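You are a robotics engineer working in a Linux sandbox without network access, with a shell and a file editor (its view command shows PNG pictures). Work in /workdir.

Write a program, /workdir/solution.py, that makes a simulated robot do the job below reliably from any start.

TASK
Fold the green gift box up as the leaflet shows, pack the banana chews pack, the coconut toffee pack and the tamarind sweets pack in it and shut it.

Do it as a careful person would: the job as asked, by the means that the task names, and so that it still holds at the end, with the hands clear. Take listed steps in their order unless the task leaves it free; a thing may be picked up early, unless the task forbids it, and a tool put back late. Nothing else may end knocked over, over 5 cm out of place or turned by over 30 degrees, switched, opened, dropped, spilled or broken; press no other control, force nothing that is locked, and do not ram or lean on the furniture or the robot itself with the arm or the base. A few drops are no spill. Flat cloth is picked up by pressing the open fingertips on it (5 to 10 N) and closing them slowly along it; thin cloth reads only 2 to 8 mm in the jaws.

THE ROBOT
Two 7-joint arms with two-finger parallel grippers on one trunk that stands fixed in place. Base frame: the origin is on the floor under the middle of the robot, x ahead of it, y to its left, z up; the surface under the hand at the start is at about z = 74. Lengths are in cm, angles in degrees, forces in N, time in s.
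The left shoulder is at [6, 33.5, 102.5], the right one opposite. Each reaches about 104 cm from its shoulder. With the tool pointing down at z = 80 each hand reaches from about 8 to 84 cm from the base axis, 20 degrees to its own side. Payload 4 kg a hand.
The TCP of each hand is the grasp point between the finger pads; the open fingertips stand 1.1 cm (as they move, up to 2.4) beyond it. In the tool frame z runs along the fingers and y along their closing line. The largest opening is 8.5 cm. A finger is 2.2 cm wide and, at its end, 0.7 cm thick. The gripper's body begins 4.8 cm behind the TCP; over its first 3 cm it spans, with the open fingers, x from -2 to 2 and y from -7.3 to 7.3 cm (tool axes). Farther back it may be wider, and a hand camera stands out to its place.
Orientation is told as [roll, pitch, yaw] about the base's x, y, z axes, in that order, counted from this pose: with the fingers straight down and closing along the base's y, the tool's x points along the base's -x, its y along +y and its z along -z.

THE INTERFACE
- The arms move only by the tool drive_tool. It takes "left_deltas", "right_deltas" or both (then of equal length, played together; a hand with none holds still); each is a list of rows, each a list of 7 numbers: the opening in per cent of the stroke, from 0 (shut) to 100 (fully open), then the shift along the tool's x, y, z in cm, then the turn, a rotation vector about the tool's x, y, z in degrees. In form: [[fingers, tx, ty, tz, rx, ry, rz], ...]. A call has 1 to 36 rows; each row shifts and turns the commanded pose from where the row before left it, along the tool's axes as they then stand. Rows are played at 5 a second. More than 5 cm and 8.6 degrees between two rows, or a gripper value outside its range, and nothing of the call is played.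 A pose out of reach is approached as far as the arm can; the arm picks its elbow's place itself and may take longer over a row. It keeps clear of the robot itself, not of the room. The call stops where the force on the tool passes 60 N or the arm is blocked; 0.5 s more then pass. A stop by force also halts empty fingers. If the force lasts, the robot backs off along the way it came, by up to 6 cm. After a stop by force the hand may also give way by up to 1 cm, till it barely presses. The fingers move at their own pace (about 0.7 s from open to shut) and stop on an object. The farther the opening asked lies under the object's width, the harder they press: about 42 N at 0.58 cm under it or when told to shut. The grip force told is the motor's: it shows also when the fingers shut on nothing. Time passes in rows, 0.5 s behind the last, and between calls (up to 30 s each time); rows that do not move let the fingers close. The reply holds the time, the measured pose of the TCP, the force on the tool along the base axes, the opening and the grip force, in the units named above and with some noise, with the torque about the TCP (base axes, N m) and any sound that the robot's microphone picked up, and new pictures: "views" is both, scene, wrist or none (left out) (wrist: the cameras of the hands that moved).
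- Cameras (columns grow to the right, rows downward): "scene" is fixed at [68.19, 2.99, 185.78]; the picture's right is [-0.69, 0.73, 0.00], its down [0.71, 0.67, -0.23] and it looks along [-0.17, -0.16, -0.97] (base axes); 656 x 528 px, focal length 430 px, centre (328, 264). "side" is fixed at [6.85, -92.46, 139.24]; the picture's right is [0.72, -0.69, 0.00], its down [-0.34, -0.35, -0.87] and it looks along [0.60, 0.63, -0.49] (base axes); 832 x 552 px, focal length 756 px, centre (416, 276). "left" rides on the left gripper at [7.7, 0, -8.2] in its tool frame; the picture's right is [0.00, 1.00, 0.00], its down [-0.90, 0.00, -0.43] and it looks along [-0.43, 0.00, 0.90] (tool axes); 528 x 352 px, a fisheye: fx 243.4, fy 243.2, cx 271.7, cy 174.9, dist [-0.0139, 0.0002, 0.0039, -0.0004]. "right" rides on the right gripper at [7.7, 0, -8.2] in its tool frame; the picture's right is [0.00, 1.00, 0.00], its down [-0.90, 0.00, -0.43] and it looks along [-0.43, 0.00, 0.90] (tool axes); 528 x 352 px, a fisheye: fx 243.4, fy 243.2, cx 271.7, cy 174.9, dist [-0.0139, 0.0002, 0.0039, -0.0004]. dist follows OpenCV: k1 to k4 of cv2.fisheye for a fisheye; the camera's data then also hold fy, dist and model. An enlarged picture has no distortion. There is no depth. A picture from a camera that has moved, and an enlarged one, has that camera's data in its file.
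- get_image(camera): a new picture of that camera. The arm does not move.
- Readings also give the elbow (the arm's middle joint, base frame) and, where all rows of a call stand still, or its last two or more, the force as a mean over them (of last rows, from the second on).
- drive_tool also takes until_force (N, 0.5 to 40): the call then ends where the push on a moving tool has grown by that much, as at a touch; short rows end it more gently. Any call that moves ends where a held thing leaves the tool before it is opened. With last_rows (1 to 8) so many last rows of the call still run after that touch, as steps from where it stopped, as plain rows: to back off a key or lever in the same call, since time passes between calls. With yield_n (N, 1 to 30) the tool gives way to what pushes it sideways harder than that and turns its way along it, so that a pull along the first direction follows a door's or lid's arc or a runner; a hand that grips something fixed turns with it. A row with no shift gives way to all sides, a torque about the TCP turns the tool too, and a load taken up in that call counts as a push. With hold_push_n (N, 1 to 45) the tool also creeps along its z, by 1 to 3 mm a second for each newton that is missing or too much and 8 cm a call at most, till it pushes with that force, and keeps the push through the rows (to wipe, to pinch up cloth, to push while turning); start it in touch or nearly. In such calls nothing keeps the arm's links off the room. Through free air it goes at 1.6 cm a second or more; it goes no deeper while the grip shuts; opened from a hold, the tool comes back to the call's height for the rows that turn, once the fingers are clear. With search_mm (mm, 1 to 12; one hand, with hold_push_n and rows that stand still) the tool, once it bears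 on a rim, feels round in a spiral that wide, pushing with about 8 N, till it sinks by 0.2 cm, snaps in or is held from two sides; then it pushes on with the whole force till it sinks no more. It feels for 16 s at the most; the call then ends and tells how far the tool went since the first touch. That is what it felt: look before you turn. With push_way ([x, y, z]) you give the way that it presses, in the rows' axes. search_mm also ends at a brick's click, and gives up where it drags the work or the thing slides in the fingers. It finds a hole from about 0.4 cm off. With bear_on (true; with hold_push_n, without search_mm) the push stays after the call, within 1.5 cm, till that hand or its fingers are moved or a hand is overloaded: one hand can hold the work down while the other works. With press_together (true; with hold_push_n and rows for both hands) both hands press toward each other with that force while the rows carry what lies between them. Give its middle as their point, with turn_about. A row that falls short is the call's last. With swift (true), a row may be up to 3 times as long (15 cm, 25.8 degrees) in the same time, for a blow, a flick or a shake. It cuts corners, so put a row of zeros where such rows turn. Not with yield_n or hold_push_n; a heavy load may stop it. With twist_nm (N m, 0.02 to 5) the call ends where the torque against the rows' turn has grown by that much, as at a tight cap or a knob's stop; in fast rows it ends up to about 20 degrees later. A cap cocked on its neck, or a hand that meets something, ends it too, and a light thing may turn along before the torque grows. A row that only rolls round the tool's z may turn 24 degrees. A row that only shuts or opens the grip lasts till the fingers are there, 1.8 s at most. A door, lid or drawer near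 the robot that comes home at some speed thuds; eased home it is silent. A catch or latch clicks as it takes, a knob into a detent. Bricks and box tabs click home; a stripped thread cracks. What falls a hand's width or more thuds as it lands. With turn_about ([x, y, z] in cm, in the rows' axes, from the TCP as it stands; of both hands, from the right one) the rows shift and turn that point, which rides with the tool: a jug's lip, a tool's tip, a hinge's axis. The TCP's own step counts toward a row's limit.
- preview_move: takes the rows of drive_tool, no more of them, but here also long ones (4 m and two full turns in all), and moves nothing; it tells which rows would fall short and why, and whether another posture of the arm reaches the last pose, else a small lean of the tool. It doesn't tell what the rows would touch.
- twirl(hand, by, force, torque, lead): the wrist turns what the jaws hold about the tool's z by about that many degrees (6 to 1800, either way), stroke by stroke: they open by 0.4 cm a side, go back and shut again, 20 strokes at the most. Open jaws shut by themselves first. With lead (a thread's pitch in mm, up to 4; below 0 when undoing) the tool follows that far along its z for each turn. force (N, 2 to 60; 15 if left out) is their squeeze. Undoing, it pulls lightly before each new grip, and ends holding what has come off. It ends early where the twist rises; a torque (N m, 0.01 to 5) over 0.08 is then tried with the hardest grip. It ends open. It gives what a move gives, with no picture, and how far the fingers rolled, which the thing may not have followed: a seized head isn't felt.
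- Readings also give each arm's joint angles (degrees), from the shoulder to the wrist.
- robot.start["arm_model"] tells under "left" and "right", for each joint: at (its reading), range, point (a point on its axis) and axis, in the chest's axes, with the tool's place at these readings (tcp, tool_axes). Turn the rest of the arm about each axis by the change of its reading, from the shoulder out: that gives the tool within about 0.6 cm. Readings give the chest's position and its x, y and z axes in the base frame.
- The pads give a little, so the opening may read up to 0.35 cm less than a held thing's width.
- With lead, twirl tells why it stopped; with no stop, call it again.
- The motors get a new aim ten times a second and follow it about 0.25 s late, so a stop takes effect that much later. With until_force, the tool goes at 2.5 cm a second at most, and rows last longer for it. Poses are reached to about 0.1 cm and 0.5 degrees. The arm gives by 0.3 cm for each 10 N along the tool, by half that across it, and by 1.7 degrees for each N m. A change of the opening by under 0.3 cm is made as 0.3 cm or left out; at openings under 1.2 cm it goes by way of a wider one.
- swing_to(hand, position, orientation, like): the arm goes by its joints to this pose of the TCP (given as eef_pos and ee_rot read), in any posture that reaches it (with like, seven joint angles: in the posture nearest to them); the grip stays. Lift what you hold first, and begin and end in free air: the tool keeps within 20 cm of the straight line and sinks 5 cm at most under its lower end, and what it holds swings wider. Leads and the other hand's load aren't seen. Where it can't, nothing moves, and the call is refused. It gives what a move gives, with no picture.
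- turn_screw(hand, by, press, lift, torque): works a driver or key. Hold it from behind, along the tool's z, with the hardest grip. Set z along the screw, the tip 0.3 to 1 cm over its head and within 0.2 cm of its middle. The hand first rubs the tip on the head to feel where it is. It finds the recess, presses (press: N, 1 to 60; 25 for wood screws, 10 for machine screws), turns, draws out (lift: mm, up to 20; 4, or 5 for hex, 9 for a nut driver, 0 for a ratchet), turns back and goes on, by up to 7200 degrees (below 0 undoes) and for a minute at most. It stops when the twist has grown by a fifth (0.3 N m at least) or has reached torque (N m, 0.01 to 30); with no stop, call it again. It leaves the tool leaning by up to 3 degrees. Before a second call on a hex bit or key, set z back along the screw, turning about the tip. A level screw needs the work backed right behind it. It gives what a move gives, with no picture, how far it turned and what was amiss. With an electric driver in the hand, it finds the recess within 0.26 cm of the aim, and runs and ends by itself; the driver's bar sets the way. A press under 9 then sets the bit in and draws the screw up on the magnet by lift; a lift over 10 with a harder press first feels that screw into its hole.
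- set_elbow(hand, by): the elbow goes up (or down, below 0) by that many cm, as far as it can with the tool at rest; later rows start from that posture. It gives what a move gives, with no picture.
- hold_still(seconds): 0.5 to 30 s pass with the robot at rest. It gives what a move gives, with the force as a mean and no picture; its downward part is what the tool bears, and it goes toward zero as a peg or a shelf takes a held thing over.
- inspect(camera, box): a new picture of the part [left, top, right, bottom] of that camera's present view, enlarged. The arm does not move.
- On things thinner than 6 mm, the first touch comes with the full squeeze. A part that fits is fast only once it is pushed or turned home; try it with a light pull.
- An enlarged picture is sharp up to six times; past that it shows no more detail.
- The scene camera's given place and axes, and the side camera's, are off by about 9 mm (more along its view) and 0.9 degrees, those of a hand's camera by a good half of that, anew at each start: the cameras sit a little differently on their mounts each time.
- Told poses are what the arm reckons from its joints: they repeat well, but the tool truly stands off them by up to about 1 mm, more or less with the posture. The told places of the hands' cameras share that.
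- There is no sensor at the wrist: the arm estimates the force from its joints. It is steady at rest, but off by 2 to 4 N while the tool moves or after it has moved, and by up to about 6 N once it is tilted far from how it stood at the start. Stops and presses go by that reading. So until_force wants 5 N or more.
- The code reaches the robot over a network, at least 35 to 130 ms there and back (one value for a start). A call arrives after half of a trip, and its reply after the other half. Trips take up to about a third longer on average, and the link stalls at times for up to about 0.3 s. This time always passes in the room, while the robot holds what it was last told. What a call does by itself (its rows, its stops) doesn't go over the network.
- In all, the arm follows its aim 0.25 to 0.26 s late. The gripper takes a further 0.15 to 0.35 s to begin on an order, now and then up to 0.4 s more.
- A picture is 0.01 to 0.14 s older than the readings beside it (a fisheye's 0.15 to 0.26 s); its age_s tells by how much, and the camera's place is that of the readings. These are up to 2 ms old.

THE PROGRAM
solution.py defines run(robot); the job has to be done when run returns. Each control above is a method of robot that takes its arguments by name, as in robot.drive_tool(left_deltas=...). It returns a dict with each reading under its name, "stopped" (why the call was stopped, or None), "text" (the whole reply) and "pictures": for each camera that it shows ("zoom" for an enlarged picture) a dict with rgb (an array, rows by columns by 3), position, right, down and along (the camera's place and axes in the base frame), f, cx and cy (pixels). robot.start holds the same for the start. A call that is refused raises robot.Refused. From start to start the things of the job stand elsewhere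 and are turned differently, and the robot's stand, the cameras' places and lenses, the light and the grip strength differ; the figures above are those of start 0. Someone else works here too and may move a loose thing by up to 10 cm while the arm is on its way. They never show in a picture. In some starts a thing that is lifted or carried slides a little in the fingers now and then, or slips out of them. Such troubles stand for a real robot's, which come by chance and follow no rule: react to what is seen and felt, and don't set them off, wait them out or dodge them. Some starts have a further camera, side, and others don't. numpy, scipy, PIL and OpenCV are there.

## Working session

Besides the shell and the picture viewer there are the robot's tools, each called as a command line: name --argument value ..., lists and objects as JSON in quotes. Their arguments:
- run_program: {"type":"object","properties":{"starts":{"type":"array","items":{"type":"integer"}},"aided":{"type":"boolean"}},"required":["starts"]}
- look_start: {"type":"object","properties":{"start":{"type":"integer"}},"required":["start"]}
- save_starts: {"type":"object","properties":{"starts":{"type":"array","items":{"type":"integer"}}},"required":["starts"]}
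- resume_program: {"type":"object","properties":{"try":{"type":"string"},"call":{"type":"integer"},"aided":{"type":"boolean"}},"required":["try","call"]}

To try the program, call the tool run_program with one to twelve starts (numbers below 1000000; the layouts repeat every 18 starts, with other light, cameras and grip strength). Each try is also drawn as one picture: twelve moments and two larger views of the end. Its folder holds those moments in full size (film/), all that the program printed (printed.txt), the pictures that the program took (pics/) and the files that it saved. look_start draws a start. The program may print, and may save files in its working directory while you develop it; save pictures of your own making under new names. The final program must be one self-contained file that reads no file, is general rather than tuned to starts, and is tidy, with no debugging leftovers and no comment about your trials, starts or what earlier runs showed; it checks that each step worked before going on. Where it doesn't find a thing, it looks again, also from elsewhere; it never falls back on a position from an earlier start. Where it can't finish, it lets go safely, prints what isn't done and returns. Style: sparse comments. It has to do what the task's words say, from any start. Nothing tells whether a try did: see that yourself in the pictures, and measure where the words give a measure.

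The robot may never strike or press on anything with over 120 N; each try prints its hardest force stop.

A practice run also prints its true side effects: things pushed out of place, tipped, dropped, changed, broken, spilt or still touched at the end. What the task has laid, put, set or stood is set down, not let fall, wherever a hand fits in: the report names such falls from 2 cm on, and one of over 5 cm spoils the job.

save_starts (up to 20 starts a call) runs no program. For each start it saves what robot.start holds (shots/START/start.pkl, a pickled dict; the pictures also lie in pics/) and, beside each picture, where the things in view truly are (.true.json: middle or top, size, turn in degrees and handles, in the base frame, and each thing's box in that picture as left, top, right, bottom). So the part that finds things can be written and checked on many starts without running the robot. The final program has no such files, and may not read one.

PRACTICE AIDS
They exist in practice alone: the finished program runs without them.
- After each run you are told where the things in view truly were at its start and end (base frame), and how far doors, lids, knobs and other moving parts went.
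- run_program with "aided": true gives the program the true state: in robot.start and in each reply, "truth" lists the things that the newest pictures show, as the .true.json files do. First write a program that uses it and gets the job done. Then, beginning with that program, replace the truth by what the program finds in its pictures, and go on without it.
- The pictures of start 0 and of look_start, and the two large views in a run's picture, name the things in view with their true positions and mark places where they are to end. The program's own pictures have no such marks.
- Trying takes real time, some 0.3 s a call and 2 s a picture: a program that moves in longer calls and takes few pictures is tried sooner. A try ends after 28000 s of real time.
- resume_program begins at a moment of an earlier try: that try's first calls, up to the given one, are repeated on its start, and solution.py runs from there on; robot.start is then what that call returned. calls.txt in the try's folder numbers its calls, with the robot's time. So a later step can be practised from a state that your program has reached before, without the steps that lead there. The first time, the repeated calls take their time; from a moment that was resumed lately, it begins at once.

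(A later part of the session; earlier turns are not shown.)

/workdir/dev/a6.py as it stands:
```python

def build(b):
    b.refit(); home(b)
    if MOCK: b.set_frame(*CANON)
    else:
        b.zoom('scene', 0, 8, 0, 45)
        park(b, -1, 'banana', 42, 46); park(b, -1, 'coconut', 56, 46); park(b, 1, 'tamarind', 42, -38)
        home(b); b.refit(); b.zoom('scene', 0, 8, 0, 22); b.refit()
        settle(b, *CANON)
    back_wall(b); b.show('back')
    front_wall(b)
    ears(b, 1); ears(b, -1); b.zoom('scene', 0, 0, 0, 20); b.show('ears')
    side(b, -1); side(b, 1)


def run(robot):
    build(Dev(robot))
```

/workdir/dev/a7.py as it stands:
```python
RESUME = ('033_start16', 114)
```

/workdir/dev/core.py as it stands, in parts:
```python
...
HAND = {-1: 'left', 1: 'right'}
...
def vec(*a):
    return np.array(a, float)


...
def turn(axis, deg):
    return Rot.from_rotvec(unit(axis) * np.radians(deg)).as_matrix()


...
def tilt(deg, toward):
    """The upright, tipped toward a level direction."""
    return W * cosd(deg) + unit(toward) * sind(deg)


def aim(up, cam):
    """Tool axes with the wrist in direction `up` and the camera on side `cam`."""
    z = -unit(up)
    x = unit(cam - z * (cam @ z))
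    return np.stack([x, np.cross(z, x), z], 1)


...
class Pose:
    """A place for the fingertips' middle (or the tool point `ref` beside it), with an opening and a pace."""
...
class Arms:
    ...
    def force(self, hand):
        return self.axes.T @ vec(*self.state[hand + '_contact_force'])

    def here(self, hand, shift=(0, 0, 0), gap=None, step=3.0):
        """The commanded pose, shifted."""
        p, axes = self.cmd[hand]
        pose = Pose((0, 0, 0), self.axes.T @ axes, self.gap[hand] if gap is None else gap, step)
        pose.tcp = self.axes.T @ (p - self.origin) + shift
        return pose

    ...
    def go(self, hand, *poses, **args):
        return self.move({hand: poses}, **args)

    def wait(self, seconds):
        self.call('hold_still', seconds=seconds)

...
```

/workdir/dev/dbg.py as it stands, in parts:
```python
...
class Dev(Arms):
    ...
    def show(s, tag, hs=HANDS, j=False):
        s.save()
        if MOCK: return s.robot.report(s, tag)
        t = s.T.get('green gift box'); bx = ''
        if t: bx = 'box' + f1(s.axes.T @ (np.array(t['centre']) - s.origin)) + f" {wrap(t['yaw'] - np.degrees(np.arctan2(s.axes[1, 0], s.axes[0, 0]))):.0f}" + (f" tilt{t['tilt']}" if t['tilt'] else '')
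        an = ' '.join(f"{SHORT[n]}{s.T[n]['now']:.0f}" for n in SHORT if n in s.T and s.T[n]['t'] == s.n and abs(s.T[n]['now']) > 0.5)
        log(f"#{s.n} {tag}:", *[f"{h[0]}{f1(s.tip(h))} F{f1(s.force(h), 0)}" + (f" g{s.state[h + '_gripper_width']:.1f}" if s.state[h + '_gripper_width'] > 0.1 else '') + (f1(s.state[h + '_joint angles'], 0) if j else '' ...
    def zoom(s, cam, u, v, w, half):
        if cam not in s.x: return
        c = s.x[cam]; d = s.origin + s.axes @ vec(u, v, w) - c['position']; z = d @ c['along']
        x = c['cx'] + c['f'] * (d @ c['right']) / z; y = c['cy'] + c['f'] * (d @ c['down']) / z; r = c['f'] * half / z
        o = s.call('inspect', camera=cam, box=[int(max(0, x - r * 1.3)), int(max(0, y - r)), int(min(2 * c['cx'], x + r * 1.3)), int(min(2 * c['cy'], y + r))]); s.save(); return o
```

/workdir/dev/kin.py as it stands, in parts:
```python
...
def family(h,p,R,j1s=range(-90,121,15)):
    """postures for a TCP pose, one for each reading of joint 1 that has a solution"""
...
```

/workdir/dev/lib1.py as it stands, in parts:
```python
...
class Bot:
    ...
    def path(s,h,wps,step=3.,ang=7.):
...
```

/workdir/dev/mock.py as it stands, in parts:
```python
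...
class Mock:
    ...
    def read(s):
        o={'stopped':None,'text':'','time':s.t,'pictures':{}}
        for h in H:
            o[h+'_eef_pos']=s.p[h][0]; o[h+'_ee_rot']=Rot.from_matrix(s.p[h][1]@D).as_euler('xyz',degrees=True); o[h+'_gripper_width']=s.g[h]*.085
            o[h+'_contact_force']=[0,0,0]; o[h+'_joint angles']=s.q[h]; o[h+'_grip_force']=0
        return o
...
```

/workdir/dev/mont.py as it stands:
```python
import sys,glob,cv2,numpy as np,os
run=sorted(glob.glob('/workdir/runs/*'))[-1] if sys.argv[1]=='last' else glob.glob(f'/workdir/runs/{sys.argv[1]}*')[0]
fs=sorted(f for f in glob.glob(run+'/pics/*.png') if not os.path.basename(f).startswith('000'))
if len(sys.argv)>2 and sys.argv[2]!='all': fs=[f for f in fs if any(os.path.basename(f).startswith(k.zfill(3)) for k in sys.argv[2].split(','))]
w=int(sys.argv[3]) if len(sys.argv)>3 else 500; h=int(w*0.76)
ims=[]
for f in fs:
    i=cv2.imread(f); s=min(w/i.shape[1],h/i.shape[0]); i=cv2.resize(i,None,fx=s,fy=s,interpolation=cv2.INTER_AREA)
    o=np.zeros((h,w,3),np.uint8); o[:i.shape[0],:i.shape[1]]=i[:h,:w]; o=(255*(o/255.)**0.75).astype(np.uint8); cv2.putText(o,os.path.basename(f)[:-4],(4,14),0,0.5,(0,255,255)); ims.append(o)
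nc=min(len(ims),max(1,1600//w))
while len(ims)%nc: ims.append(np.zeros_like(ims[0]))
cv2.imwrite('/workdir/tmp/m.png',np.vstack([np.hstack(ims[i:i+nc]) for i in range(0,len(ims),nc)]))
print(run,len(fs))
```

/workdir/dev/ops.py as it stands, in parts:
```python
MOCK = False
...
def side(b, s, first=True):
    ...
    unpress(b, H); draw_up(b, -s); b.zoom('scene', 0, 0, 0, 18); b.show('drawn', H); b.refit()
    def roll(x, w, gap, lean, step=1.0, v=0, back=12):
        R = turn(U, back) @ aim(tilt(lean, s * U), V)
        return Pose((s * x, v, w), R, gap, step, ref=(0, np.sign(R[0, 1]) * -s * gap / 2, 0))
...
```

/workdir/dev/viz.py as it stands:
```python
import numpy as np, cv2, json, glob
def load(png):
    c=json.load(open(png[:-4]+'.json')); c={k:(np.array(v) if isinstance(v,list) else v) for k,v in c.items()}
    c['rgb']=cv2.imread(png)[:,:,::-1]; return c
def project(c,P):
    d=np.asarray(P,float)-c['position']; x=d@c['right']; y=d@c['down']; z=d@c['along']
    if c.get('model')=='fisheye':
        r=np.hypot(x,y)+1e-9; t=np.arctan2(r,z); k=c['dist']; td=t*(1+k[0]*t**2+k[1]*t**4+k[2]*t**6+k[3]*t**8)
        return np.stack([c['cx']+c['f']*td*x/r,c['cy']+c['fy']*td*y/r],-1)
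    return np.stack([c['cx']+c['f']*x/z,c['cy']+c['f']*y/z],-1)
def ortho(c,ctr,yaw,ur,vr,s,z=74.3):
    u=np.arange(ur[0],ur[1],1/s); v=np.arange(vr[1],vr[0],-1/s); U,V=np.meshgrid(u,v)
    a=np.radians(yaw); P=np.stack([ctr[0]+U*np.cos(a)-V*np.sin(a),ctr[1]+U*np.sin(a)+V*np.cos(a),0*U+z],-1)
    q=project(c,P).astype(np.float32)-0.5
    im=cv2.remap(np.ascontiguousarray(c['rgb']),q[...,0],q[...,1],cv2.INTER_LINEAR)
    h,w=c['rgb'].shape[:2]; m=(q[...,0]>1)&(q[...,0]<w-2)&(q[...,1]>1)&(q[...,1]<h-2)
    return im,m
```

```bash
cd /workdir; dev/lg | cut -c1-220; python3 dev/mont.py last all 400
```

```text
resumed 114 None 338.9
#114 drawn: r[10.4 0.2 5.9] F[0 2 4] g4.4 box[-0.1 0.0 0.1] 0 BW92 LFE88 LO48 LT1 LI30 LW4 RFE87 RBE89
#115 flipped: l[-20.0 0.3 8.2] F[1 -0 -0] g4.9[-55 59 -49 109 -18 35 40] box[0.0 0.0 0.1] -0 BW92 LFE88 LO48 LT1 LI30 LW4 RFE87 RBE89
#116 over: l[-9.4 0.4 7.1] F[1 -1 1] g6.6 box[0.0 0.0 0.1] -0 LFE90 LBE90 LO90 LT9 LI52 LW3 RFE87 RBE89
#117 down: l[-9.8 -0.0 3.4] F[2 -1 2] g2.5[40 36 19 114 -16 21 -11] box[0.0 0.0 0.1] -0 FW89 LFE90 LBE90 LO90 LT13 LI139 RFE87 RBE88
   #118>> stopped in row 4 (left hand): the held thing left the tool; the commanded pose is now the measured one
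#119 leant: l[-9.8 2.7 3.6] F[2 -4 3] g2.5[54 41 26 133 -16 -23 -22] r[10.5 0.0 6.0] F[-1 1 8] g4.4[14 46 -31 88 27 53 36] box[0.0 1.1 0.1] -4 FW89 LFE90 LBE90 LO90 LT19 LI137 RFE86 RBE87
#121 clamp: l[-10.4 2.7 3.3] F[4 -2 0] g1.2 box[0.0 1.1 0.1] -4 FW90 LFE90 LBE90 LO90 LT53 LI124 RFE86 RBE87
#123 press: l[-10.5 2.8 3.1] F[1 -2 4] g1.0 box[-0.1 1.3 0.1] -3 FW90 LFE90 LBE90 LO90 LT57 LI121 RFE85 RBE87
#124 press: l[-10.5 3.0 2.8] F[1 -2 5] g1.1 box[-0.1 1.3 0.1] -3 FW90 LFE90 LBE90 LO90 LT58 LI121 RFE85 RBE87
#125 press: l[-10.6 3.0 2.4] F[1 -3 4] g1.1 box[-0.1 1.3 0.1] -3 FW90 LFE90 LBE90 LO90 LT59 LI120 RFE85 RBE87
#126 press: l[-10.5 3.0 2.1] F[2 -3 8] g1.1 box[-0.1 1.3 0.1] -3 FW90 LFE90 LBE90 LO90 LT60 LI120 RFE85 RBE87
#127 press: l[-10.5 3.0 2.0] F[2 -5 15] g1.1 box[-0.1 1.3 0.1] -3 FW90 LFE90 LBE90 LO90 LT60 LI119 RFE85 RBE87
#128 press: l[-10.5 3.0 1.9] F[2 -6 24] g1.1 box[-0.1 1.3 0.1] -3 FW91 LFE90 LBE90 LO90 LT62 LI118 RFE84 RBE87
#129 press: l[-10.6 3.0 1.9] F[1 -7 30] g1.1 box[-0.1 1.3 0.1] -3 FW91 LFE90 LBE90 LO90 LT65 LI114 RFE84 RBE87
#130 press: l[-10.5 3.0 1.9] F[-1 -10 40] g1.1 box[-0.1 1.3 0.1] -3 FW91 LFE90 LBE90 LO90 LT66 LI113 RFE84 RBE87
#131 press: l[-10.5 3.0 1.9] F[-1 -11 46] g1.1 box[-0.1 1.3 0.1] -3 FW91 LFE90 LBE90 LO90 LT68 LI112 RFE84 RBE87
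#132 held: l[-10.5 2.9 1.8] F[-2 -11 46] g1.1 box[-0.1 1.4 0.1] -3 FW91 LFE90 LBE90 LO90 LT69 LI111 RFE84 RBE87
#135 off: l[-20.0 0.1 14.1] F[1 -0 -1][-24 38 -54 98 35 62 138] box[-0.6 1.2 0.1] -3 FW92 BW90 LT38 LI78 LW3 RFE81 RBE88
#137 end: l[-19.9 0.1 14.1] F[1 0 -1] box[-0.6 1.1 0.1] -3 LID-20 LFE88 LO52 LT38 LI78 LW3 RFE80 RBE88
#140 hold: l[-3.8 0.6 0.6] F[-2 -6 30] g2.1 box[0.0 0.0 0.1] 0 FW89 BW90 LID-20 LFE88 LBE88 LO52 LT38 LI78 LW3 RBE88
#141 in e=-0.04: r[24.9 0.1 -0.1] F[13 0 8] box[0.0 0.0 0.1] 0 FW89 BW90 LID-20 LFE88 LBE88 LO52 LT38 LI78
#142    72: r[20.9 0.1 5.6] F[5 0 8] box[0.0 0.0 0.1] 0 FW89 BW90 LFE88 LBE88 LO52 LT38 LI78 RFE80 RT10 RI60
#144    off: r[23.5 -0.0 9.3] F[-0 0 -0] box[0.0 0.0 0.1] 0 FW89 BW90 LID-20 LFE88 LBE88 LO52 LT38 LI78 RT1 RI30
#145 raised: r[11.6 0.0 8.2] F[1 -0 -3] g8.5 box[-0.0 0.1 0.1] 0 FW85 BW90 LFE88 LBE88 LO52 LI78 RFE84 RBE88 RO55 RT2 RI29
#147 again: r[21.0 -0.0 3.3] F[-2 1 -2] box[-0.0 0.1 0.1] 0 FW85 BW89 LFE88 LBE88 LO52 LT38 LI78 RFE84 RO26 RT2 RI29
#148 up: r[11.3 0.0 7.3] F[0 1 -4] box[-0.0 0.1 0.1] 0 FW84 BW89 LFE88 LBE88 LO52 LI78 RFE90 RBE90 RO90 RT2 RI29
#150 behind: r[20.1 0.0 8.0] F[-1 2 -2] g5.0 box[0.1 0.1 0.1] 0 FW84 BW89 LFE88 LBE88 LO52 LT38 LI78 RFE88 RO48 RT3 RI29
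   #151>> stopped in row 5 (left hand): the held thing left the tool; the commanded pose is now the measured one
#153 drawn: l[-10.3 0.1 6.7] F[2 -4 20] g4.6 box[-0.0 0.5 0.1] -1 FW85 LFE98 LBE89 LO57 LT35 LI83 LW3 RFE87 RO47 RT2 RI29
#154 drawn: l[-10.3 0.1 6.7] F[2 -4 20] g4.6 box[-0.0 0.5 0.1] -1 FW86 LFE98 LBE89 LO57 LT35 LI83 LW3 RFE87 RO47 RT2 RI29
#155 flipped: r[20.1 0.4 8.1] F[-1 1 -1] g5.1[-43 58 -51 118 -35 16 47] box[-0.0 0.1 0.1] 0 FW86 LFE101 LBE91 LO58 LT34 LI84 LW3 RBE88 RO47 RT2 RI29
#156 over: r[9.4 0.5 7.0] F[-1 2 -0] g6.6 box[-0.0 0.1 0.1] 0 LFE101 LBE91 LO58 LT34 LI85 RFE90 RBE90 RO90 RT10 RI51
#157 down: r[10.0 0.0 3.5] F[1 1 4] g2.0[58 44 32 100 -26 34 -19] box[-0.0 0.1 0.1] 0 LFE102 LBE92 LO58 LT34 LI85 LW3 RFE90 RBE90 RO90 RT25 RI135
   #158>> stopped in row 2 (right hand): the held thing left the tool; the commanded pose is now the measured one
#159 leant: l[-10.2 -0.4 6.7] F[1 -2 19] g4.5[5 40 -25 96 21 47 55] r[9.8 2.7 3.4] F[-2 -3 2] g2.4[76 50 41 117 -29 -2 -28] box[-0.0 0.5 0.1] 2 LFE99 LBE91 LO57 LT33 LI85 LW3 RFE90 RBE90 RO90 RT19 RI137
#161 clamp: r[10.4 2.8 3.2] F[-2 1 4] g1.1 box[-0.0 0.5 0.1] 2 LFE101 LBE93 LO58 LT33 LI85 LW3 RFE90 RBE90 RO90 RT54 RI122
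#163 press: r[10.4 2.8 3.1] F[-1 -1 8] g1.0 box[-0.0 0.5 0.1] 2 LFE101 LBE93 LO58 LT33 LI85 LW3 RFE90 RBE90 RO90 RT56 RI122
#164 press: r[10.4 2.8 2.7] F[-1 0 7] g1.0 box[-0.0 0.5 0.1] 2 LFE102 LBE93 LO58 LT33 LI85 LW3 RFE90 RBE90 RO90 RT58 RI121
#165 press: r[10.5 2.9 2.2] F[-2 -0 6] g1.0 box[-0.0 0.5 0.1] 2 LFE102 LBE93 LO58 LT33 LI85 LW3 RFE90 RBE90 RO90 RT59 RI120
#166 press: r[10.5 2.8 1.9] F[-1 1 11] g1.0 box[-0.0 0.5 0.1] 2 LFE102 LBE93 LO58 LT33 LI86 LW3 RFE90 RBE90 RO90 RT60 RI119
#167 press: r[10.5 2.8 1.9] F[1 -2 19] g1.0 box[-0.0 0.5 0.1] 1 LFE102 LBE93 LO58 LT33 LI86 LW3 RFE90 RBE90 RO90 RT60 RI119
#168 press: r[10.5 2.8 1.9] F[2 -3 27] g1.0 box[-0.0 0.5 0.1] 2 LFE102 LBE93 LO58 LT33 LI86 LW3 RFE90 RBE90 RO90 RT60 RI119
#169 press: r[10.5 2.8 1.9] F[3 -6 35] g1.0 box[-0.0 0.5 0.1] 2 LFE102 LBE93 LO58 LT33 LI86 LW3 RFE90 RBE90 RO90 RT61 RI119
#170 press: r[10.5 2.9 1.9] F[4 -7 40] g1.0 box[-0.0 0.5 0.1] 2 LFE102 LBE93 LO58 LT33 LI86 LW3 RFE90 RBE90 RO90 RT65 RI115
   #171>> heard: click, click
#171 press: r[10.5 2.8 1.7] F[7 -10 48] g1.0 box[-0.0 0.5 0.1] 2 LFE102 LBE93 LO58 LT33 LI86 LW3 RFE90 RBE90 RO90 RT81 RI99
#172 held: r[10.5 2.8 1.6] F[6 -9 46] g1.0 box[-0.0 0.5 0.1] 2 LFE102 LBE93 LO58 LT33 LI86 LW3 RFE90 RBE90 RO90 RT84 RI97
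#175 off: r[19.9 0.1 14.0] F[-1 0 0][6 34 -26 92 16 58 139] box[-0.0 0.5 0.1] 2 FW87 BW89 LID-20 LFE102 LBE93 LO58 LT33 LI86 LW3 RT87
   #176>> stopped in row 5 (left hand): the held thing left the tool; the commanded pose is now the measured one
#178 end: r[20.0 -0.0 14.0] F[0 1 0] box[-0.3 0.3 0.1] 2 LID-20 LFE88 LBE88 LO52 LT33 LI79 LW3 RO90 RT86 RI93
/workdir/runs/035_start16 9
```

```bash
cd /workdir; ls runs/035_start16/pics/*.png | xargs -n1 basename | tr '\n' ' '; python3 - <<'EOF'
import pickle
f=open('runs/035_start16/replies.pkl','rb'); R=[]
while True:
    try: R.append(pickle.load(f))
    except EOFError: break
for k in list(range(119,133))+list(range(159,173)):
    n,o=R[k]
    if n=='inspect': continue
    h='left' if k<140 else 'right'
    T={t['name']:t for t in o['truth']}
    print(k,o[h+'_gripper_width'],o[h+'_grip_force'],o[h+'_contact_force'],o[h+'_torque'],o[h+'_ee_rot'],o[h+'_eef_pos'],T.get(f'green gift box {h} wall top',{}).get('now'))
print(R[171][1]['text'])
EOF
python3 dev/mont.py last all 520
```

```text
145_zoom.png 154_zoom.png 166_zoom.png 170_zoom.png 171_zoom.png 189_zoom.png 198_zoom.png 210_zoom.png 215_zoom.png 119 2.49 4.2 [-3.9, -2.3, 3.2] [0.12, -0.35, -0.13] [-0.1, 37.8, 179.9] [50.65, 14.91, 79.47] 19.1
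120 1.28 15.2 [-2.1, -3.3, 0.7] [0.25, -0.35, -0.25] [0.2, 37.9, 179.7] [50.72, 15.51, 79.26] 48.7
121 1.21 12.4 [-2.2, -3.9, 0.0] [0.32, -0.32, -0.27] [0.0, 37.8, 179.6] [50.72, 15.55, 79.22] 53.0
123 1.03 5.0 [-2.4, -0.7, 3.7] [-0.05, -0.47, -0.32] [-0.1, 38.3, 179.1] [50.74, 15.63, 79.06] 57.2
124 1.12 6.3 [-1.9, -1.5, 5.2] [0.13, -0.49, -0.3] [-0.1, 38.6, -180.0] [50.9, 15.61, 78.67] 58.0
125 1.08 5.4 [-2.6, -1.1, 4.0] [-0.05, -0.52, -0.24] [-0.1, 38.6, -179.9] [50.96, 15.66, 78.29] 59.1
126 1.08 4.3 [-2.5, -1.8, 7.8] [0.21, -0.42, -0.1] [-0.1, 38.5, -180.0] [50.97, 15.63, 78.02] 59.8
127 1.08 4.1 [-4.8, -2.5, 15.0] [0.26, -0.2, -0.04] [-0.1, 38.2, -179.9] [50.95, 15.64, 77.96] 60.4
128 1.08 5.2 [-6.2, -1.6, 23.7] [0.28, 0.1, -0.05] [0.0, 38.0, -179.8] [50.94, 15.65, 77.88] 62.2
129 1.12 6.0 [-7.3, -1.1, 29.8] [0.36, 0.32, -0.04] [0.0, 37.7, -179.7] [50.93, 15.66, 77.83] 65.3
130 1.12 6.2 [-10.3, 0.6, 39.7] [0.33, 0.61, -0.09] [0.2, 37.5, -179.6] [50.95, 15.64, 77.83] 66.5
131 1.12 6.3 [-11.5, 1.3, 46.2] [0.32, 0.84, -0.08] [0.4, 37.3, -179.5] [50.95, 15.64, 77.8] 67.6
132 1.12 5.6 [-10.8, 1.9, 45.8] [0.24, 0.95, -0.12] [0.5, 37.2, -179.5] [50.94, 15.65, 77.76] 69.2
159 2.44 2.6 [-2.4, 2.1, 2.0] [-0.19, 0.22, 0.01] [-0.3, 38.0, 176.1] [51.62, -4.14, 79.29] 19.3
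160 1.21 10.5 [0.3, 2.8, 4.0] [-0.25, 0.3, -0.13] [0.0, 37.9, 176.2] [51.64, -4.74, 79.18] 50.1
161 1.08 7.2 [1.3, 2.1, 3.6] [-0.29, 0.28, -0.13] [0.1, 37.9, 176.3] [51.64, -4.79, 79.13] 54.4
163 1.03 5.7 [-0.5, 1.3, 8.4] [-0.26, 0.22, -0.06] [0.0, 38.0, 176.3] [51.64, -4.82, 79.03] 56.4
164 0.99 5.0 [0.4, 1.3, 6.6] [-0.46, 0.08, -0.1] [0.2, 38.1, 176.4] [51.69, -4.81, 78.6] 57.9
165 0.99 5.0 [0.0, 1.9, 5.6] [-0.49, 0.01, -0.18] [0.2, 38.1, 176.4] [51.71, -4.84, 78.11] 58.9
166 0.97 37.1 [0.9, 0.6, 10.9] [-0.45, 0.72, 0.12] [0.1, 37.7, 176.2] [51.68, -4.85, 77.88] 60.2
167 0.97 21.6 [-1.7, -0.5, 18.9] [-0.53, 0.56, 0.11] [0.2, 37.7, 176.4] [51.68, -4.85, 77.86] 60.4
168 0.97 21.4 [-3.6, -1.6, 27.3] [-0.63, 0.84, 0.12] [0.1, 37.7, 176.3] [51.68, -4.85, 77.86] 60.5
169 0.97 22.1 [-5.8, -2.9, 35.1] [-0.65, 0.93, 0.12] [-0.1, 37.8, 176.2] [51.69, -4.85, 77.84] 61.0
170 0.97 22.2 [-7.1, -3.7, 40.3] [-0.7, 0.9, 0.09] [-0.1, 37.8, 176.1] [51.71, -4.87, 77.8] 65.0
171 0.99 22.9 [-10.3, -5.8, 47.5] [-0.59, 0.98, 0.07] [-0.2, 37.7, 175.8] [51.69, -4.86, 77.63] 81.0
172 0.99 23.1 [-9.8, -5.7, 46.3] [-0.51, 1.02, 0.14] [-0.3, 37.6, 175.8] [51.71, -4.86, 77.59] 83.6
time: 459.0
left_eef_pos: [51.43, 15.85, 82.87]
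left_ee_rot: [-0.7, 0.7, 86.8]
left_contact_force: [-0.7, -1.6, 17.3]
left_torque: [-0.2, -0.11, 0.05]
left_gripper_width: 4.55
left_grip_force: 4.8
left_joint angles: [4.7, 40.6, -24.6, 96.1, 21.0, 47.1, 55.0]
left_elbow: [33.11, 31.39, 134.6]
right_eef_pos: [51.69, -4.86, 77.63]
right_ee_rot: [-0.2, 37.7, 175.8]
right_contact_force: [-10.3, -5.8, 47.5]
right_torque: [-0.59, 0.98, 0.07]
right_gripper_width: 0.99
right_grip_force: 22.9
right_joint angles: [73.3, 51.2, 37.9, 117.1, -28.9, -4.6, -28.0]
right_elbow: [16.08, -1.6, 128.6]
right joints allow a turn about the tool's z of: [200.0, -330.0]
chest position: [-0.14, -0.01, 102.5]
chest axes: [[1.0, 0.0, 0.0013], [0.0, 1.0, 0.0002], [-0.0013, -0.0002, 1.0]]
heard: click, click
/workdir/runs/035_start16 9
```

View /workdir/tmp/m.png

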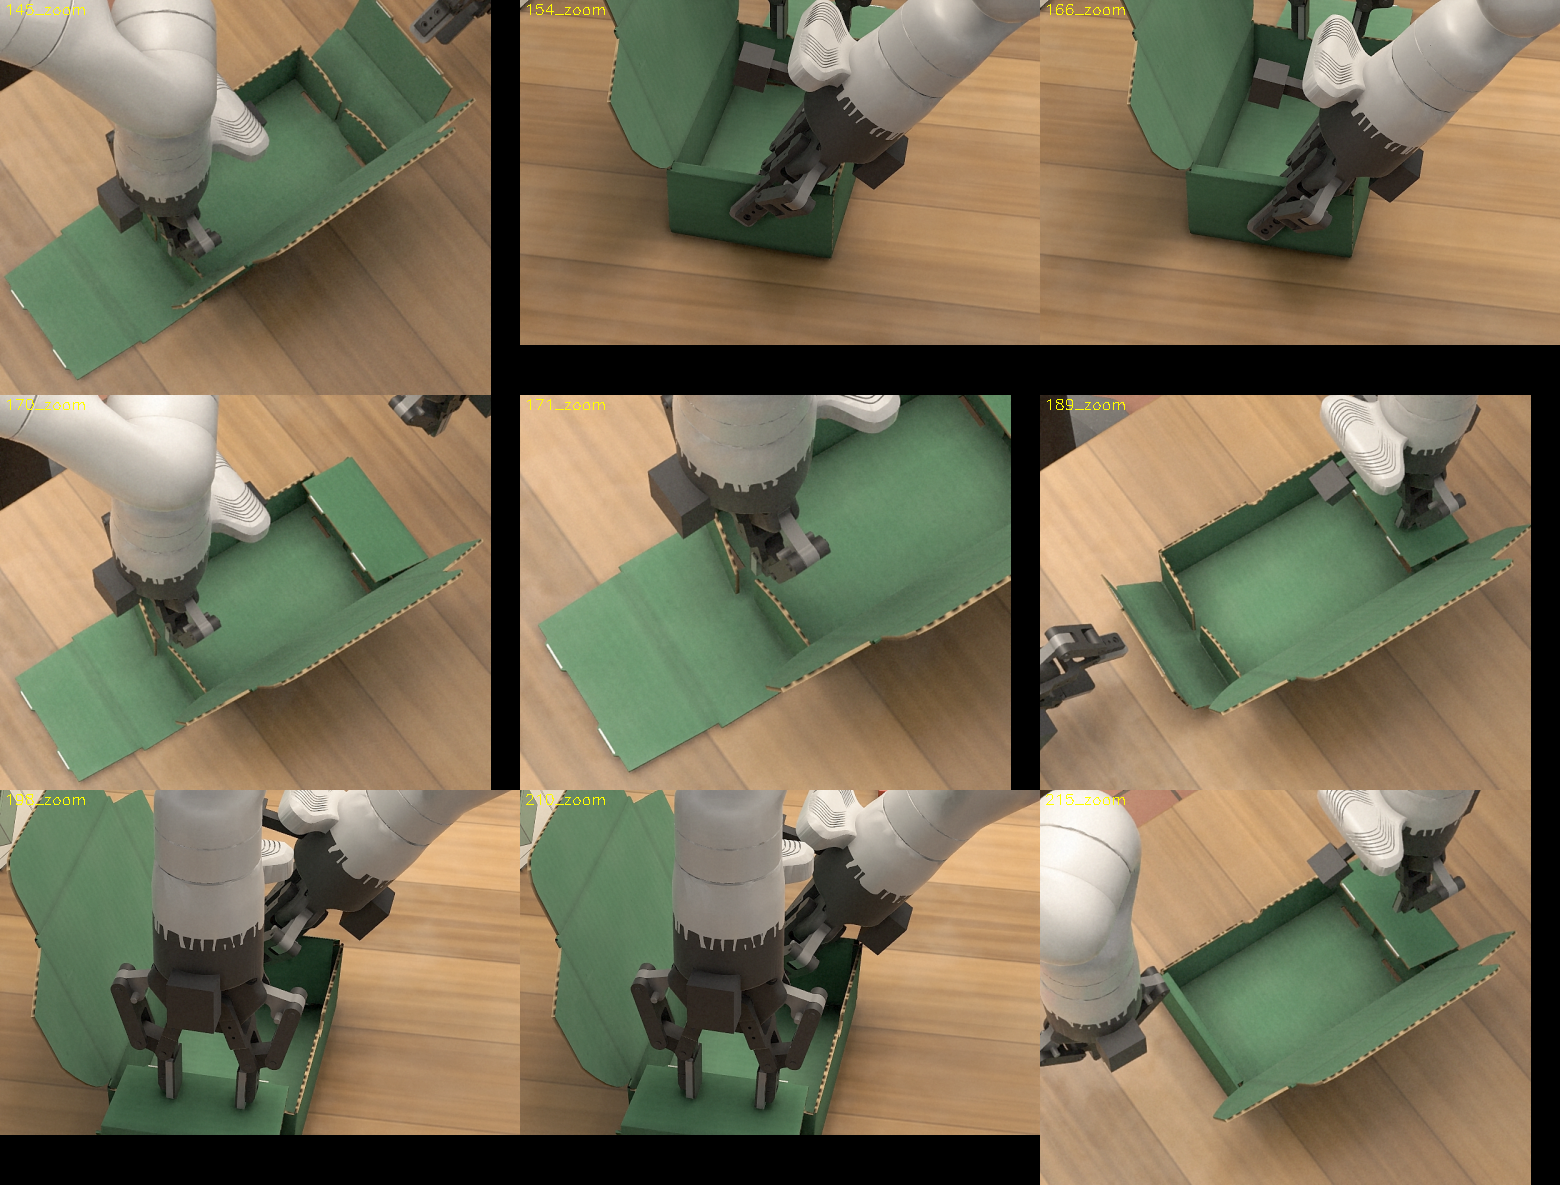

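```bash
cd /workdir; python3 - <<'EOF'
p='dev/ops.py'; t=open(p).read()
i=t.index("    def roll(x, w")
t=t[:i]+'''    def roll(x, w, gap, lean, step=1.0):
        R = aim(tilt(lean, s * U), V) @ turn(V, BACK)
        return Pose((s * x, 2.2, w), R, gap, step, ref=(-1.1, np.sign(R[0, 1]) * -s * gap / 2, 0))
    if MOCK: b.x['an'] = dict(FW=90, BW=90, LID=-18, LFE=90, RFE=90, LBE=90, RBE=90)
    b.go(F, Pose((s * 23, 0, 9), aim(tilt(50, s * U), W), 3), roll(18.5, 10, 5, 50, 2)); b.show('flipped', F, j=True)
    b.go(F, roll(14, 11, 6.5, 50, 1.5), roll(9.8, 10.8, 6.5, 50), roll(7.2, 9.3, 6.4, 48)); b.show('over', F, j=True)
    b.go(F, roll(6.3, 7.4, 5.9, 36), roll(6.5, 5.8, 5.1, 26), roll(7.1, 4.3, 4.15, 16), roll(8.2, 3.2, 2.9, 7), roll(9, 2.6, 2, 0)); b.show('down', F, j=True)
    if MOCK: b.x['an'].update({'LR'[s > 0] + k: a for k, a in zip('OTI', (90, 60, 120))})
    clamp = lambda w, gap, step: roll(10.53 - gap / 2, w, gap, 0, step)
    b.go(F, clamp(2.4, 1.5, 0.3), clamp(2.4, 0.2, 0.3)); b.wait(1); b.show('clamp', F)
    b.go(H, b.here(H, W * 2, step=0.7), b.here(H, W * 7)); b.show('H off', F)
    b.go(F, clamp(2.4, 1.0, 0.3)); b.wait(1); b.show('eased', F)
    for w in np.arange(1.6, -1.1, -0.3):
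        ok = b.go(F, clamp(w, 1.0, 0.2), soft=True); b.show(f"press {b.state[F + '_grip_force']} {b.state[F + '_torque']}", F)
        if 'click' in b.state['text'] or not ok or b.force(F)[2] > 48: break
    b.wait(2); b.show('held', F)
    b.go(F, clamp(3, 1.0, 0.6), clamp(3, 3, 0.6)); b.go(F, clamp(10, 3, 2), Pose((s * 20, 0, 14), aim(W, -s * U)), Pose((s * 20, 0, 14), aim(W, -V))); b.show('off', F, j=True)
    b.zoom('scene', 0, 0, 5, 18); b.show('end', F)
    if MOCK: del b.x['an']
BACK = 38
'''
open(p,'w').write(t)
EOF
dev/mk ops.py a6.py a7.py; python3 dev/mock.py 2>&1 | grep -v ': *$' | tail -n +10 | grep -v press | cut -c1-150; python3 -c "
import sys; sys.path.insert(0,'dev')
from core import *
print((aim(W,V)@turn(V,38)).round(2))"
```

```text
 259s flipped: | r RFE~follower:0.3 RBE~follower:0.6
 262s over: left j4=140 | r RFE~follower:0.3 RBE~follower:0.6
 264s down: left j4=140 | l LFE~link:0.6 | r RFE~follower:0.3 RBE~follower:0.6
 267s clamp: | l LFE~link:0.0 LBE~follower:0.4 LO~link:-0.1 LT~link:-0.1 LI~link:-0.1 | r RFE~follower:0.3 RBE~follower:0.6
 268s H off: | l LFE~link:0.0 LBE~follower:0.4 LO~link:-0.1 LT~link:-0.1 LI~link:-0.1
 270s eased: | l LFE~link:0.4 LBE~follower:0.9 LO~link:0.1 LT~link:0.2 LI~link:0.2
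  File "/workdir/dev/mock.py", line 44, in <module>
    ns={}; exec(open('/workdir/solution.py').read(),ns); ns['RESUME']=None; ns['MOCK']=True; ns['run'](Mock())
                                                                                             ~~~~~~~~~^^^^^^^^
  File "<string>", line 478, in run
  File "<string>", line 474, in build
  File "<string>", line 455, in side
KeyError: 'left_torque'
[[ 0.    1.    0.  ]
 [ 0.79  0.    0.62]
 [ 0.62  0.   -0.79]]
```

```bash
cd /workdir; sed -i "s/o\[h+'_grip_force'\]=0/o[h+'_grip_force']=0; o[h+'_torque']=0/" dev/mock.py; python3 dev/mock.py 2>&1 | grep -v ': *$' | tail -n +10 | grep -v press | cut -c1-150 | tail -12
```

```text
 289s off: left IK 55.4 left j7=175
 296s hold: left IK 47.4 left j7=175
 312s raised: table 1.1 rlink
 333s drawn: left IK 7.6 left j7=175
 338s flipped: | l LFE~follower:0.3 LBE~follower:0.6 right j4=140
 341s over: | l LFE~follower:0.3 LBE~follower:0.6 right j4=140
 343s down: | l LFE~follower:0.3 LBE~follower:0.6 | r RFE~link:0.6
 345s clamp: | l LFE~follower:0.3 LBE~follower:0.6 | r RFE~link:-0.0 RBE~follower:0.4 RO~link:-0.0 RT~link:-0.1 RI~link:-0.1
 347s H off: left IK 3.5 left j6=-117 | r RFE~link:-0.0 RBE~follower:0.4 RO~link:-0.0 RT~link:-0.1 RI~link:-0.1
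 349s eased: | r RFE~link:0.4 RBE~follower:0.8 RO~link:0.2 RT~link:0.1 RI~link:0.2
 360s held: | r base~follower:-0.0 FW~block:0.0 RFE~palm:-0.1 RBE~link:0.4 RO~block:-0.1 RT~block:-0.1 RI~block:-0.0 table~follower:0.1
 368s off: right IK 43.5 right j6=-117
```

resume_program --try "runs/033_start16" --call 114 --aided true

```text
start 16: the program crashed; ended at 382 s after 24 calls; force stops 0; side effects: gift box left side is still touched; gift box left inner is still touched; picture: runs/036_start16/film.png
truly, at the start (base frame, cm): green gift box middle [52.9, -4.0, 74.1], turned -69.0 degrees; banana chews pack middle [44.2, 39.0, 75.1], turned -81.0 degrees; green gift box inside top [53.2, -3.9, 74.3], turned -69.0 degrees; coconut toffee pack middle [56.3, 27.6, 75.1], turned 3.0 degrees; tamarind sweets pack middle [40.9, -32.8, 75.1], turned -10.0 degrees; green gift box left inner wall middle [45.3, 15.8, 74.1], turned to 0.0 degrees (shut 90.0, open 0.0); green gift box left wall top middle [46.6, 12.5, 74.1], turned to 0.0 degrees (shut 90.0, open 0.0); green gift box front wall middle [43.6, -7.5, 74.1], turned to 0.0 degrees (shut 90.0, open 0.0); green gift box right front ear middle [48.6, -20.1, 74.1], turned to -0.0 degrees (shut 90.0, open 0.0); green gift box left outer wall middle [47.8, 9.2, 74.1], turned to 0.0 degrees (shut 90.0, open 0.0); green gift box left front ear middle [38.9, 5.1, 74.1], turned to -0.0 degrees (shut 90.0, open 0.0); green gift box right outer wall middle [57.9, -17.2, 74.1], turned to 0.0 degrees (shut 90.0, open 0.0); green gift box left back ear middle [57.2, 12.1, 74.1], turned to 0.0 degrees (shut 90.0, open 0.0); green gift box right wall top middle [59.2, -20.5, 74.1], turned to 0.0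 degrees (shut 90.0, open 0.0); green gift box right inner wall middle [60.4, -23.8, 74.1], turned to 0.0 degrees (shut 90.0, open 0.0); green gift box back wall middle [62.1, -0.5, 74.1], turned to -0.0 degrees (shut 90.0, open 0.0)
truly, at the end (base frame, cm): green gift box middle [38.5, 26.0, 85.8], turned -165.0 degrees; banana chews pack middle [42.1, 46.1, 75.1], turned 180.0 degrees; green gift box inside top [38.6, 25.7, 85.6], turned -165.0 degrees; coconut toffee pack middle [56.1, 46.1, 75.1], turned 0.0 degrees; tamarind sweets pack middle [42.0, -38.1, 75.1], turned 0.0 degrees; green gift box left wall top middle [49.7, 23.4, 90.5], turned to 58.9 degrees (shut 90.0, open 0.0); green gift box left inner wall middle [48.9, 25.8, 88.7], turned to 120.6 degrees (shut 90.0, open 0.0); green gift box left outer wall middle [49.4, 26.2, 88.6], turned to 90.4 degrees (shut 90.0, open 0.0); green gift box left front ear middle [48.3, 28.2, 91.5], turned to 90.0 degrees (shut 90.0, open 0.0); green gift box tuck flap middle [45.2, 1.5, 84.3], turned to -0.0 degrees (shut 90.0, open 0.0); green gift box left lid wing middle [54.5, 13.6, 85.0], turned to 3.4 degrees (shut 90.0, open 0.0); green gift box back wall middle [40.5, 19.6, 81.9], turned to 82.9 degrees (shut 90.0, open 0.0); green gift box front wall middle [37.6, 27.1, 93.1], turned to 88.9 degrees (shut 90.0, open 0.0); green gift box lid middle [42.8, 10.6, 83.8], turned to -25.1 degrees (shut 90.0, open 0.0); green gift box right back ear middle [29.6, 18.3, 83.6], turned to 86.0 degrees (shut 90.0, open 0.0); green gift box right front ear middle [27.9, 22.7, 89.8], turned to 86.5 degrees (shut 90.0, open 0.0)
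truly, parts that move: green gift box left inner wall turns from 90 (shut) to 0 (open) degrees: 0 at the start, 0 to 136 on the way, 120.6 at the end; green gift box left wall top turns from 90 (shut) to 0 (open) degrees: 0 at the start, 0 to 70 on the way, 58.9 at the end; green gift box front wall turns from 90 (shut) to 0 (open) degrees: 0 at the start, 0 to 89.1 on the way, 88.9 at the end; green gift box right front ear turns from 90 (shut) to 0 (open) degrees: -0 at the start, -0 to 87.2 on the way, 86.5 at the end; green gift box left outer wall turns from 90 (shut) to 0 (open) degrees: 0 at the start, 0 to 90.6 on the way, 90.4 at the end; green gift box left front ear turns from 90 (shut) to 0 (open) degrees: -0 at the start, -0 to 90.2 on the way, 90 at the end; green gift box right outer wall turns from 90 (shut) to 0 (open) degrees: 0 at the start, 0 to 0 on the way, 0 at the end; green gift box left back ear turns from 90 (shut) to 0 (open) degrees: 0 at the start, 0 to 90.3 on the way, 90 at the end
Traceback (most recent call last):
  File "solution.py", line 478, in run
    build(Dev(robot))
    ~~~~~^^^^^^^^^^^^
  File "solution.py", line 474, in build
    side(b, -1); side(b, 1)
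    ~~~~^^^^^^^
  File "solution.py", line 458, in side
    b.go(F, clamp(3, 1.0, 0.6), clamp(3, 3, 0.6)); b.go(F, clamp(10, 3, 2), Pose((s * 20, 0, 14), aim(W, -s * U)), Pose((s * 20, 0, 14), aim(W, -V))); b.show('off', F, j=True)
                                                   ~~~~^^^^^^^^^^^^^^^^^^^^^^^^^^^^^^^^^^^^^^^^^^^^^^^^^^^^^^^^^^^^^^^^^^^^^^^^^^^^^^^^^^^^^^^^^^^^^^
  File "solution.py", line 152, in go
    return self.move({hand: poses}, **args)
           ~~~~~~~~~^^^^^^^^^^^^^^^^^^^^^^^
  File "solution.py", line 219, in move
    if not ok and not soft and not kw: s.show('FAILED', j=True); s.zoom('side', 0, 0, 4, 25); s.zoom('scene', 0, 0, 4, 25); raise RuntimeError('move failed')
                                                                                                                            ^^^^^^^^^^^^^^^^^^^^^^^^^^^^^^^^^
RuntimeError: move failed
```

```bash
cd /workdir; dev/lg | sed 's/ LFE90 LBE90//; s/ LW[34]//' | cut -c1-200
```

```text
resumed 114 None 338.9
#114 drawn: r[10.4 0.2 5.9] F[0 2 4] g4.4 box[-0.1 0.0 0.1] 0 BW92 LFE88 LO48 LT1 LI30 RFE87 RBE89
#115 flipped: l[-20.5 2.9 8.6] F[1 -2 -1] g5.1[-70 81 -70 135 -24 -21 50] box[0.0 0.0 0.1] -0 BW92 LBE88 LO48 LT1 LI30 RFE87 RBE89
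#116 over: l[-9.8 2.9 7.5] F[0 -1 -0] g6.5[-48 89 -74 140 -21 -50 42] box[0.0 0.0 0.1] -0 LO90 LT8 LI52 RFE87 RBE89
#117 down: l[-9.8 3.0 3.7] F[3 0 5] g2.2[-7 64 -65 130 -61 -77 49] box[0.1 0.1 0.1] -0 LO90 LT22 LI136 RFE87 RBE89
#119 clamp: l[-10.6 3.1 3.3] F[-1 -2 2] g0.9 box[-0.1 0.0 0.1] -0 LO90 LT56 LI123 RFE87 RBE87
#120 H off: l[-10.6 3.1 3.3] F[1 -2 2] g0.9 box[-0.1 0.1 0.1] -0 FW89 BW91 LO90 LT58 LI121 RFE87 RBE86
#122 eased: l[-10.5 3.0 3.2] F[2 -1 -3] g1.2 box[-0.1 -0.1 0.1] -0 FW89 BW91 LO90 LT53 LI123 RFE87 RBE86
#123 press 3.2 [0.37, -0.45, 0.21]: l[-10.5 3.0 2.5] F[1 0 2] g1.1 box[-0.1 -0.1 0.1] -0 FW89 BW91 LO90 LT55 LI122 RFE87 RBE86
#124 press 3.4 [0.2, -0.24, 0.13]: l[-10.5 3.0 2.3] F[0 -1 3] g1.1 box[-0.1 -0.1 0.1] -0 FW89 BW91 LO90 LT56 LI122 RFE87 RBE86
#125 press 2.7 [0.22, -0.09, 0.21]: l[-10.5 3.0 2.1] F[1 -1 6] g1.1 box[-0.1 -0.1 0.1] -0 FW89 BW91 LO90 LT57 LI121 RFE87 RBE86
#126 press 2.1 [0.28, 0.09, 0.25]: l[-10.5 3.0 2.0] F[0 -3 12] g1.1 box[-0.1 -0.1 0.1] -0 FW89 BW91 LO90 LT57 LI120 RFE87 RBE86
#127 press 2.8 [0.34, 0.25, 0.28]: l[-10.5 3.0 2.0] F[-0 -3 15] g1.1 box[-0.1 -0.1 0.1] -0 FW89 BW91 LO90 LT63 LI115 RFE87 RBE86
#128 press 3.7 [0.37, 0.39, 0.34]: l[-10.5 3.0 1.9] F[-1 -4 21] g1.1 box[-0.1 -0.1 0.1] -0 FW89 BW91 LO90 LT69 LI109 RFE87 RBE86
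#129 press 3.5 [0.35, 0.56, 0.26]: l[-10.5 3.0 1.8] F[-2 -5 27] g1.1 box[-0.1 -0.1 0.1] -1 FW89 BW91 LO90 LT70 LI109 RFE87 RBE86
#130 press 3.7 [0.34, 0.78, 0.28]: l[-10.5 3.0 1.8] F[-3 -6 33] g1.1 box[-0.1 -0.1 0.1] -1 FW89 BW91 LO90 LT70 LI109 RFE87 RBE86
   #131>> stopped in row 2 (left hand): the held thing left the tool; the commanded pose is now the measured one
#132 press 2.9 [0.37, 1.0, 0.09]: l[-10.4 3.1 1.8] F[-5 -9 45] g1.1 box[-0.0 -0.1 0.1] -1 FW89 BW91 LO90 LT70 LI109 RFE87 RBE86
#133 press 3.5 [0.38, 1.2, 0.06]: l[-10.4 3.1 1.8] F[-5 -11 49] g1.1 box[-0.0 -0.1 0.1] -1 FW89 BW91 LO90 LT70 LI109 RFE87 RBE86
#134 held: l[-10.4 3.1 1.8] F[-5 -10 48] g1.1 box[-0.0 -0.1 0.1] -1 FW89 BW91 LO90 LT70 LI108 RFE87 RBE86
   #136>> left hand out of reach, approached as far as the arm can: row 16 (row 16: joint 6, 7 at its end (1 is at the shoulder); short by 0.7 cm and 7.0 degrees)
#136 FAILED: l[-18.3 0.5 13.2] F[2 -1 -0] g0.9[-24 90 -124 105 -94 -117 175] r[10.6 0.1 12.6] F[0 1 -0] g4.4[12 41 -35 85 25 62 38] box[-20.9 -10.9 11.8] -75 tilt55 FW89 BW83 LID-25 LO90 LT59 LI121 RB
```

```bash
cd /workdir; cat > tmp/s3.py <<'EOF'
import sys; sys.path.insert(0,'/workdir/dev')
from kin import *
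from core import *
Q=turn(W,-90)
for cx in (49,54):
 for s in(-1,1):
  def roll(x, w, gap, lean):
        R = aim(tilt(lean, s * U), V) @ turn(V, 38)
        return Pose((s * x, 2.2, w), R, gap, 1, ref=(-1.1, np.sign(R[0, 1]) * -s * gap / 2, 0))
  for nm,P in (('start',roll(18.5,10,5,50)),('over',roll(7.2,9.3,6.4,48)),('clamp',roll(10,1.3,1,0))):
    print(cx,s,nm,' | '.join(' '.join(f'{x:.0f}' for x in q)+' e'+','.join(f'{x:.0f}' for x in e) for q,e in family(HAND[s],vec(cx,5,74)+Q@P.tcp,Q@P.axes,range(-60,91,30)) if q[5]>-100 and abs(q[4])<100))
EOF
python3 tmp/s3.py
```

```text
49 -1 start -30 48 -5 137 67 -58 -56 e33,49,130 | 0 54 36 138 71 -88 -68 e40,34,127
49 -1 over -30 59 -38 141 23 -49 -20 e37,52,124 | 0 50 3 142 43 -68 -54 e38,34,129 | 30 60 46 143 50 -94 -79 e38,15,123
49 -1 clamp 0 56 -49 132 -57 -64 39 e41,34,126 | 30 43 -6 133 -42 -37 10 e31,19,134 | 60 47 36 134 3 -26 -44 e22,6,131
49 1 start -30 56 -33 141 32 -50 -29 e36,-51,126 | 0 49 8 142 48 -71 -58 e38,-34,130
49 1 over 30 50 15 139 27 -71 -68 e34,-17,129 | 60 69 60 140 34 -93 -106 e26,1,117
49 1 clamp 60 45 18 121 -56 -19 8 e21,-7,132 | 90 67 69 122 68 -29 -131 e7,6,118
54 -1 start -60 68 -56 127 32 -16 -13 e25,67,119 | -30 49 -10 128 68 -51 -63 e33,49,130 | -0 52 31 129 69 -80 -76 e39,34,128
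54 -1 over -30 58 -39 132 26 -40 -25 e37,51,125 | -0 49 3 133 46 -61 -61 e38,34,130 | 30 58 45 134 50 -87 -86 e38,16,124
54 -1 clamp 0 54 -43 124 -57 -54 44 e40,34,128 | 30 43 0 125 -39 -28 11 e31,19,133 | 60 51 43 126 25 -23 -65 e23,5,129
54 1 start -30 55 -34 132 35 -41 -35 e35,-51,127 | 0 48 7 133 50 -64 -66 e37,-34,131 | 30 60 50 134 53 -92 -89 e38,-15,123
54 1 over -30 92 -80 129 -26 -58 43 e42,-55,101 | 30 50 19 131 33 -65 -76 e34,-17,129 | 60 73 67 132 36 -92 -116 e27,2,114
54 1 clamp 0 81 -78 112 -59 -91 65 e47,-34,110 | 60 48 26 115 -45 -10 0 e22,-6,130
```

```bash
cd /workdir; ls shots/0 shots/0/pics; python3 - <<'EOF'
import json,glob
names=set()
for i in range(18):
    for f in glob.glob(f'shots/{i}/**/*.true.json',recursive=True):
        d=json.load(open(f)); 
        for t in (d if isinstance(d,list) else d.get('things',d)): names.add(t['name'])
print(names)
EOF
cat > tmp/o.py <<'EOF'
import sys; sys.path.insert(0,'/workdir/dev')
from viz import *
ims=[]
for i in range(18):
    c=load(glob.glob(f'/workdir/shots/{i}/pics/*scene.png')[0])
    im,m=ortho(c,(60,0),-90,(-75,75),(-45,55),2.6,74.0); im=im.copy(); im[~m]=0
    P=lambda x,y:(int((-y+75)*2.6),int((115-x)*2.6))
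    for x in range(20,120,20): cv2.line(im,P(x,75),P(x,72),(255,255,0)); cv2.putText(im,str(x),P(x-1,71),0,0.3,(255,255,0))
    for y in range(-60,61,20): cv2.line(im,P(15,y),P(18,y),(255,255,0))
    cx,cy=54,7
    pts=[(-10.5,-13),(16.7,-13),(16.7,-7),(24.6,-7),(24.6,7),(16.7,7),(16.7,13),(15.2,23),(9.2,32),(-9.2,32),(-15.2,23),(-16.7,13),(-16.7,7),(-24.6,7),(-24.6,-7),(-16.7,-7),(-16.7,-13)]
    cv2.polylines(im,[np.array([P(cx+v,cy-u) for u,v in pts])],True,(255,0,255))
    cv2.putText(im,str(i),(3,14),0,0.5,(0,255,255),2); ims.append(im[:,:,::-1])
ims+= [ims[0]*0]*2
cv2.imwrite('/workdir/tmp/m.png',np.vstack([np.hstack(ims[i:i+4]) for i in range(0,20,4)]))
EOF
python3 tmp/o.py
```

```text
shots/0:
pics
start.pkl

shots/0/pics:
000_left.json
000_left.png
000_left.true.json
000_right.json
000_right.png
000_right.true.json
000_scene.json
000_scene.png
000_scene.true.json
000_side.json
000_side.png
000_side.true.json
{'green gift box front wall', 'green gift box right lid wing', 'green gift box tuck flap', 'green gift box left back ear', 'green gift box right inner wall', 'green gift box back wall', 'coconut toffee pack', 'green gift box left wall top', 'green gift box inside', 'tamarind sweets pack', 'banana chews pack', 'green gift box', 'green gift box left front ear', 'green gift box right wall top', 'green gift box right outer wall', 'green gift box right back ear', 'green gift box left inner wall', 'green gift box lid', 'green gift box right front ear', 'green gift box left lid wing', 'green gift box left outer wall'}
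```

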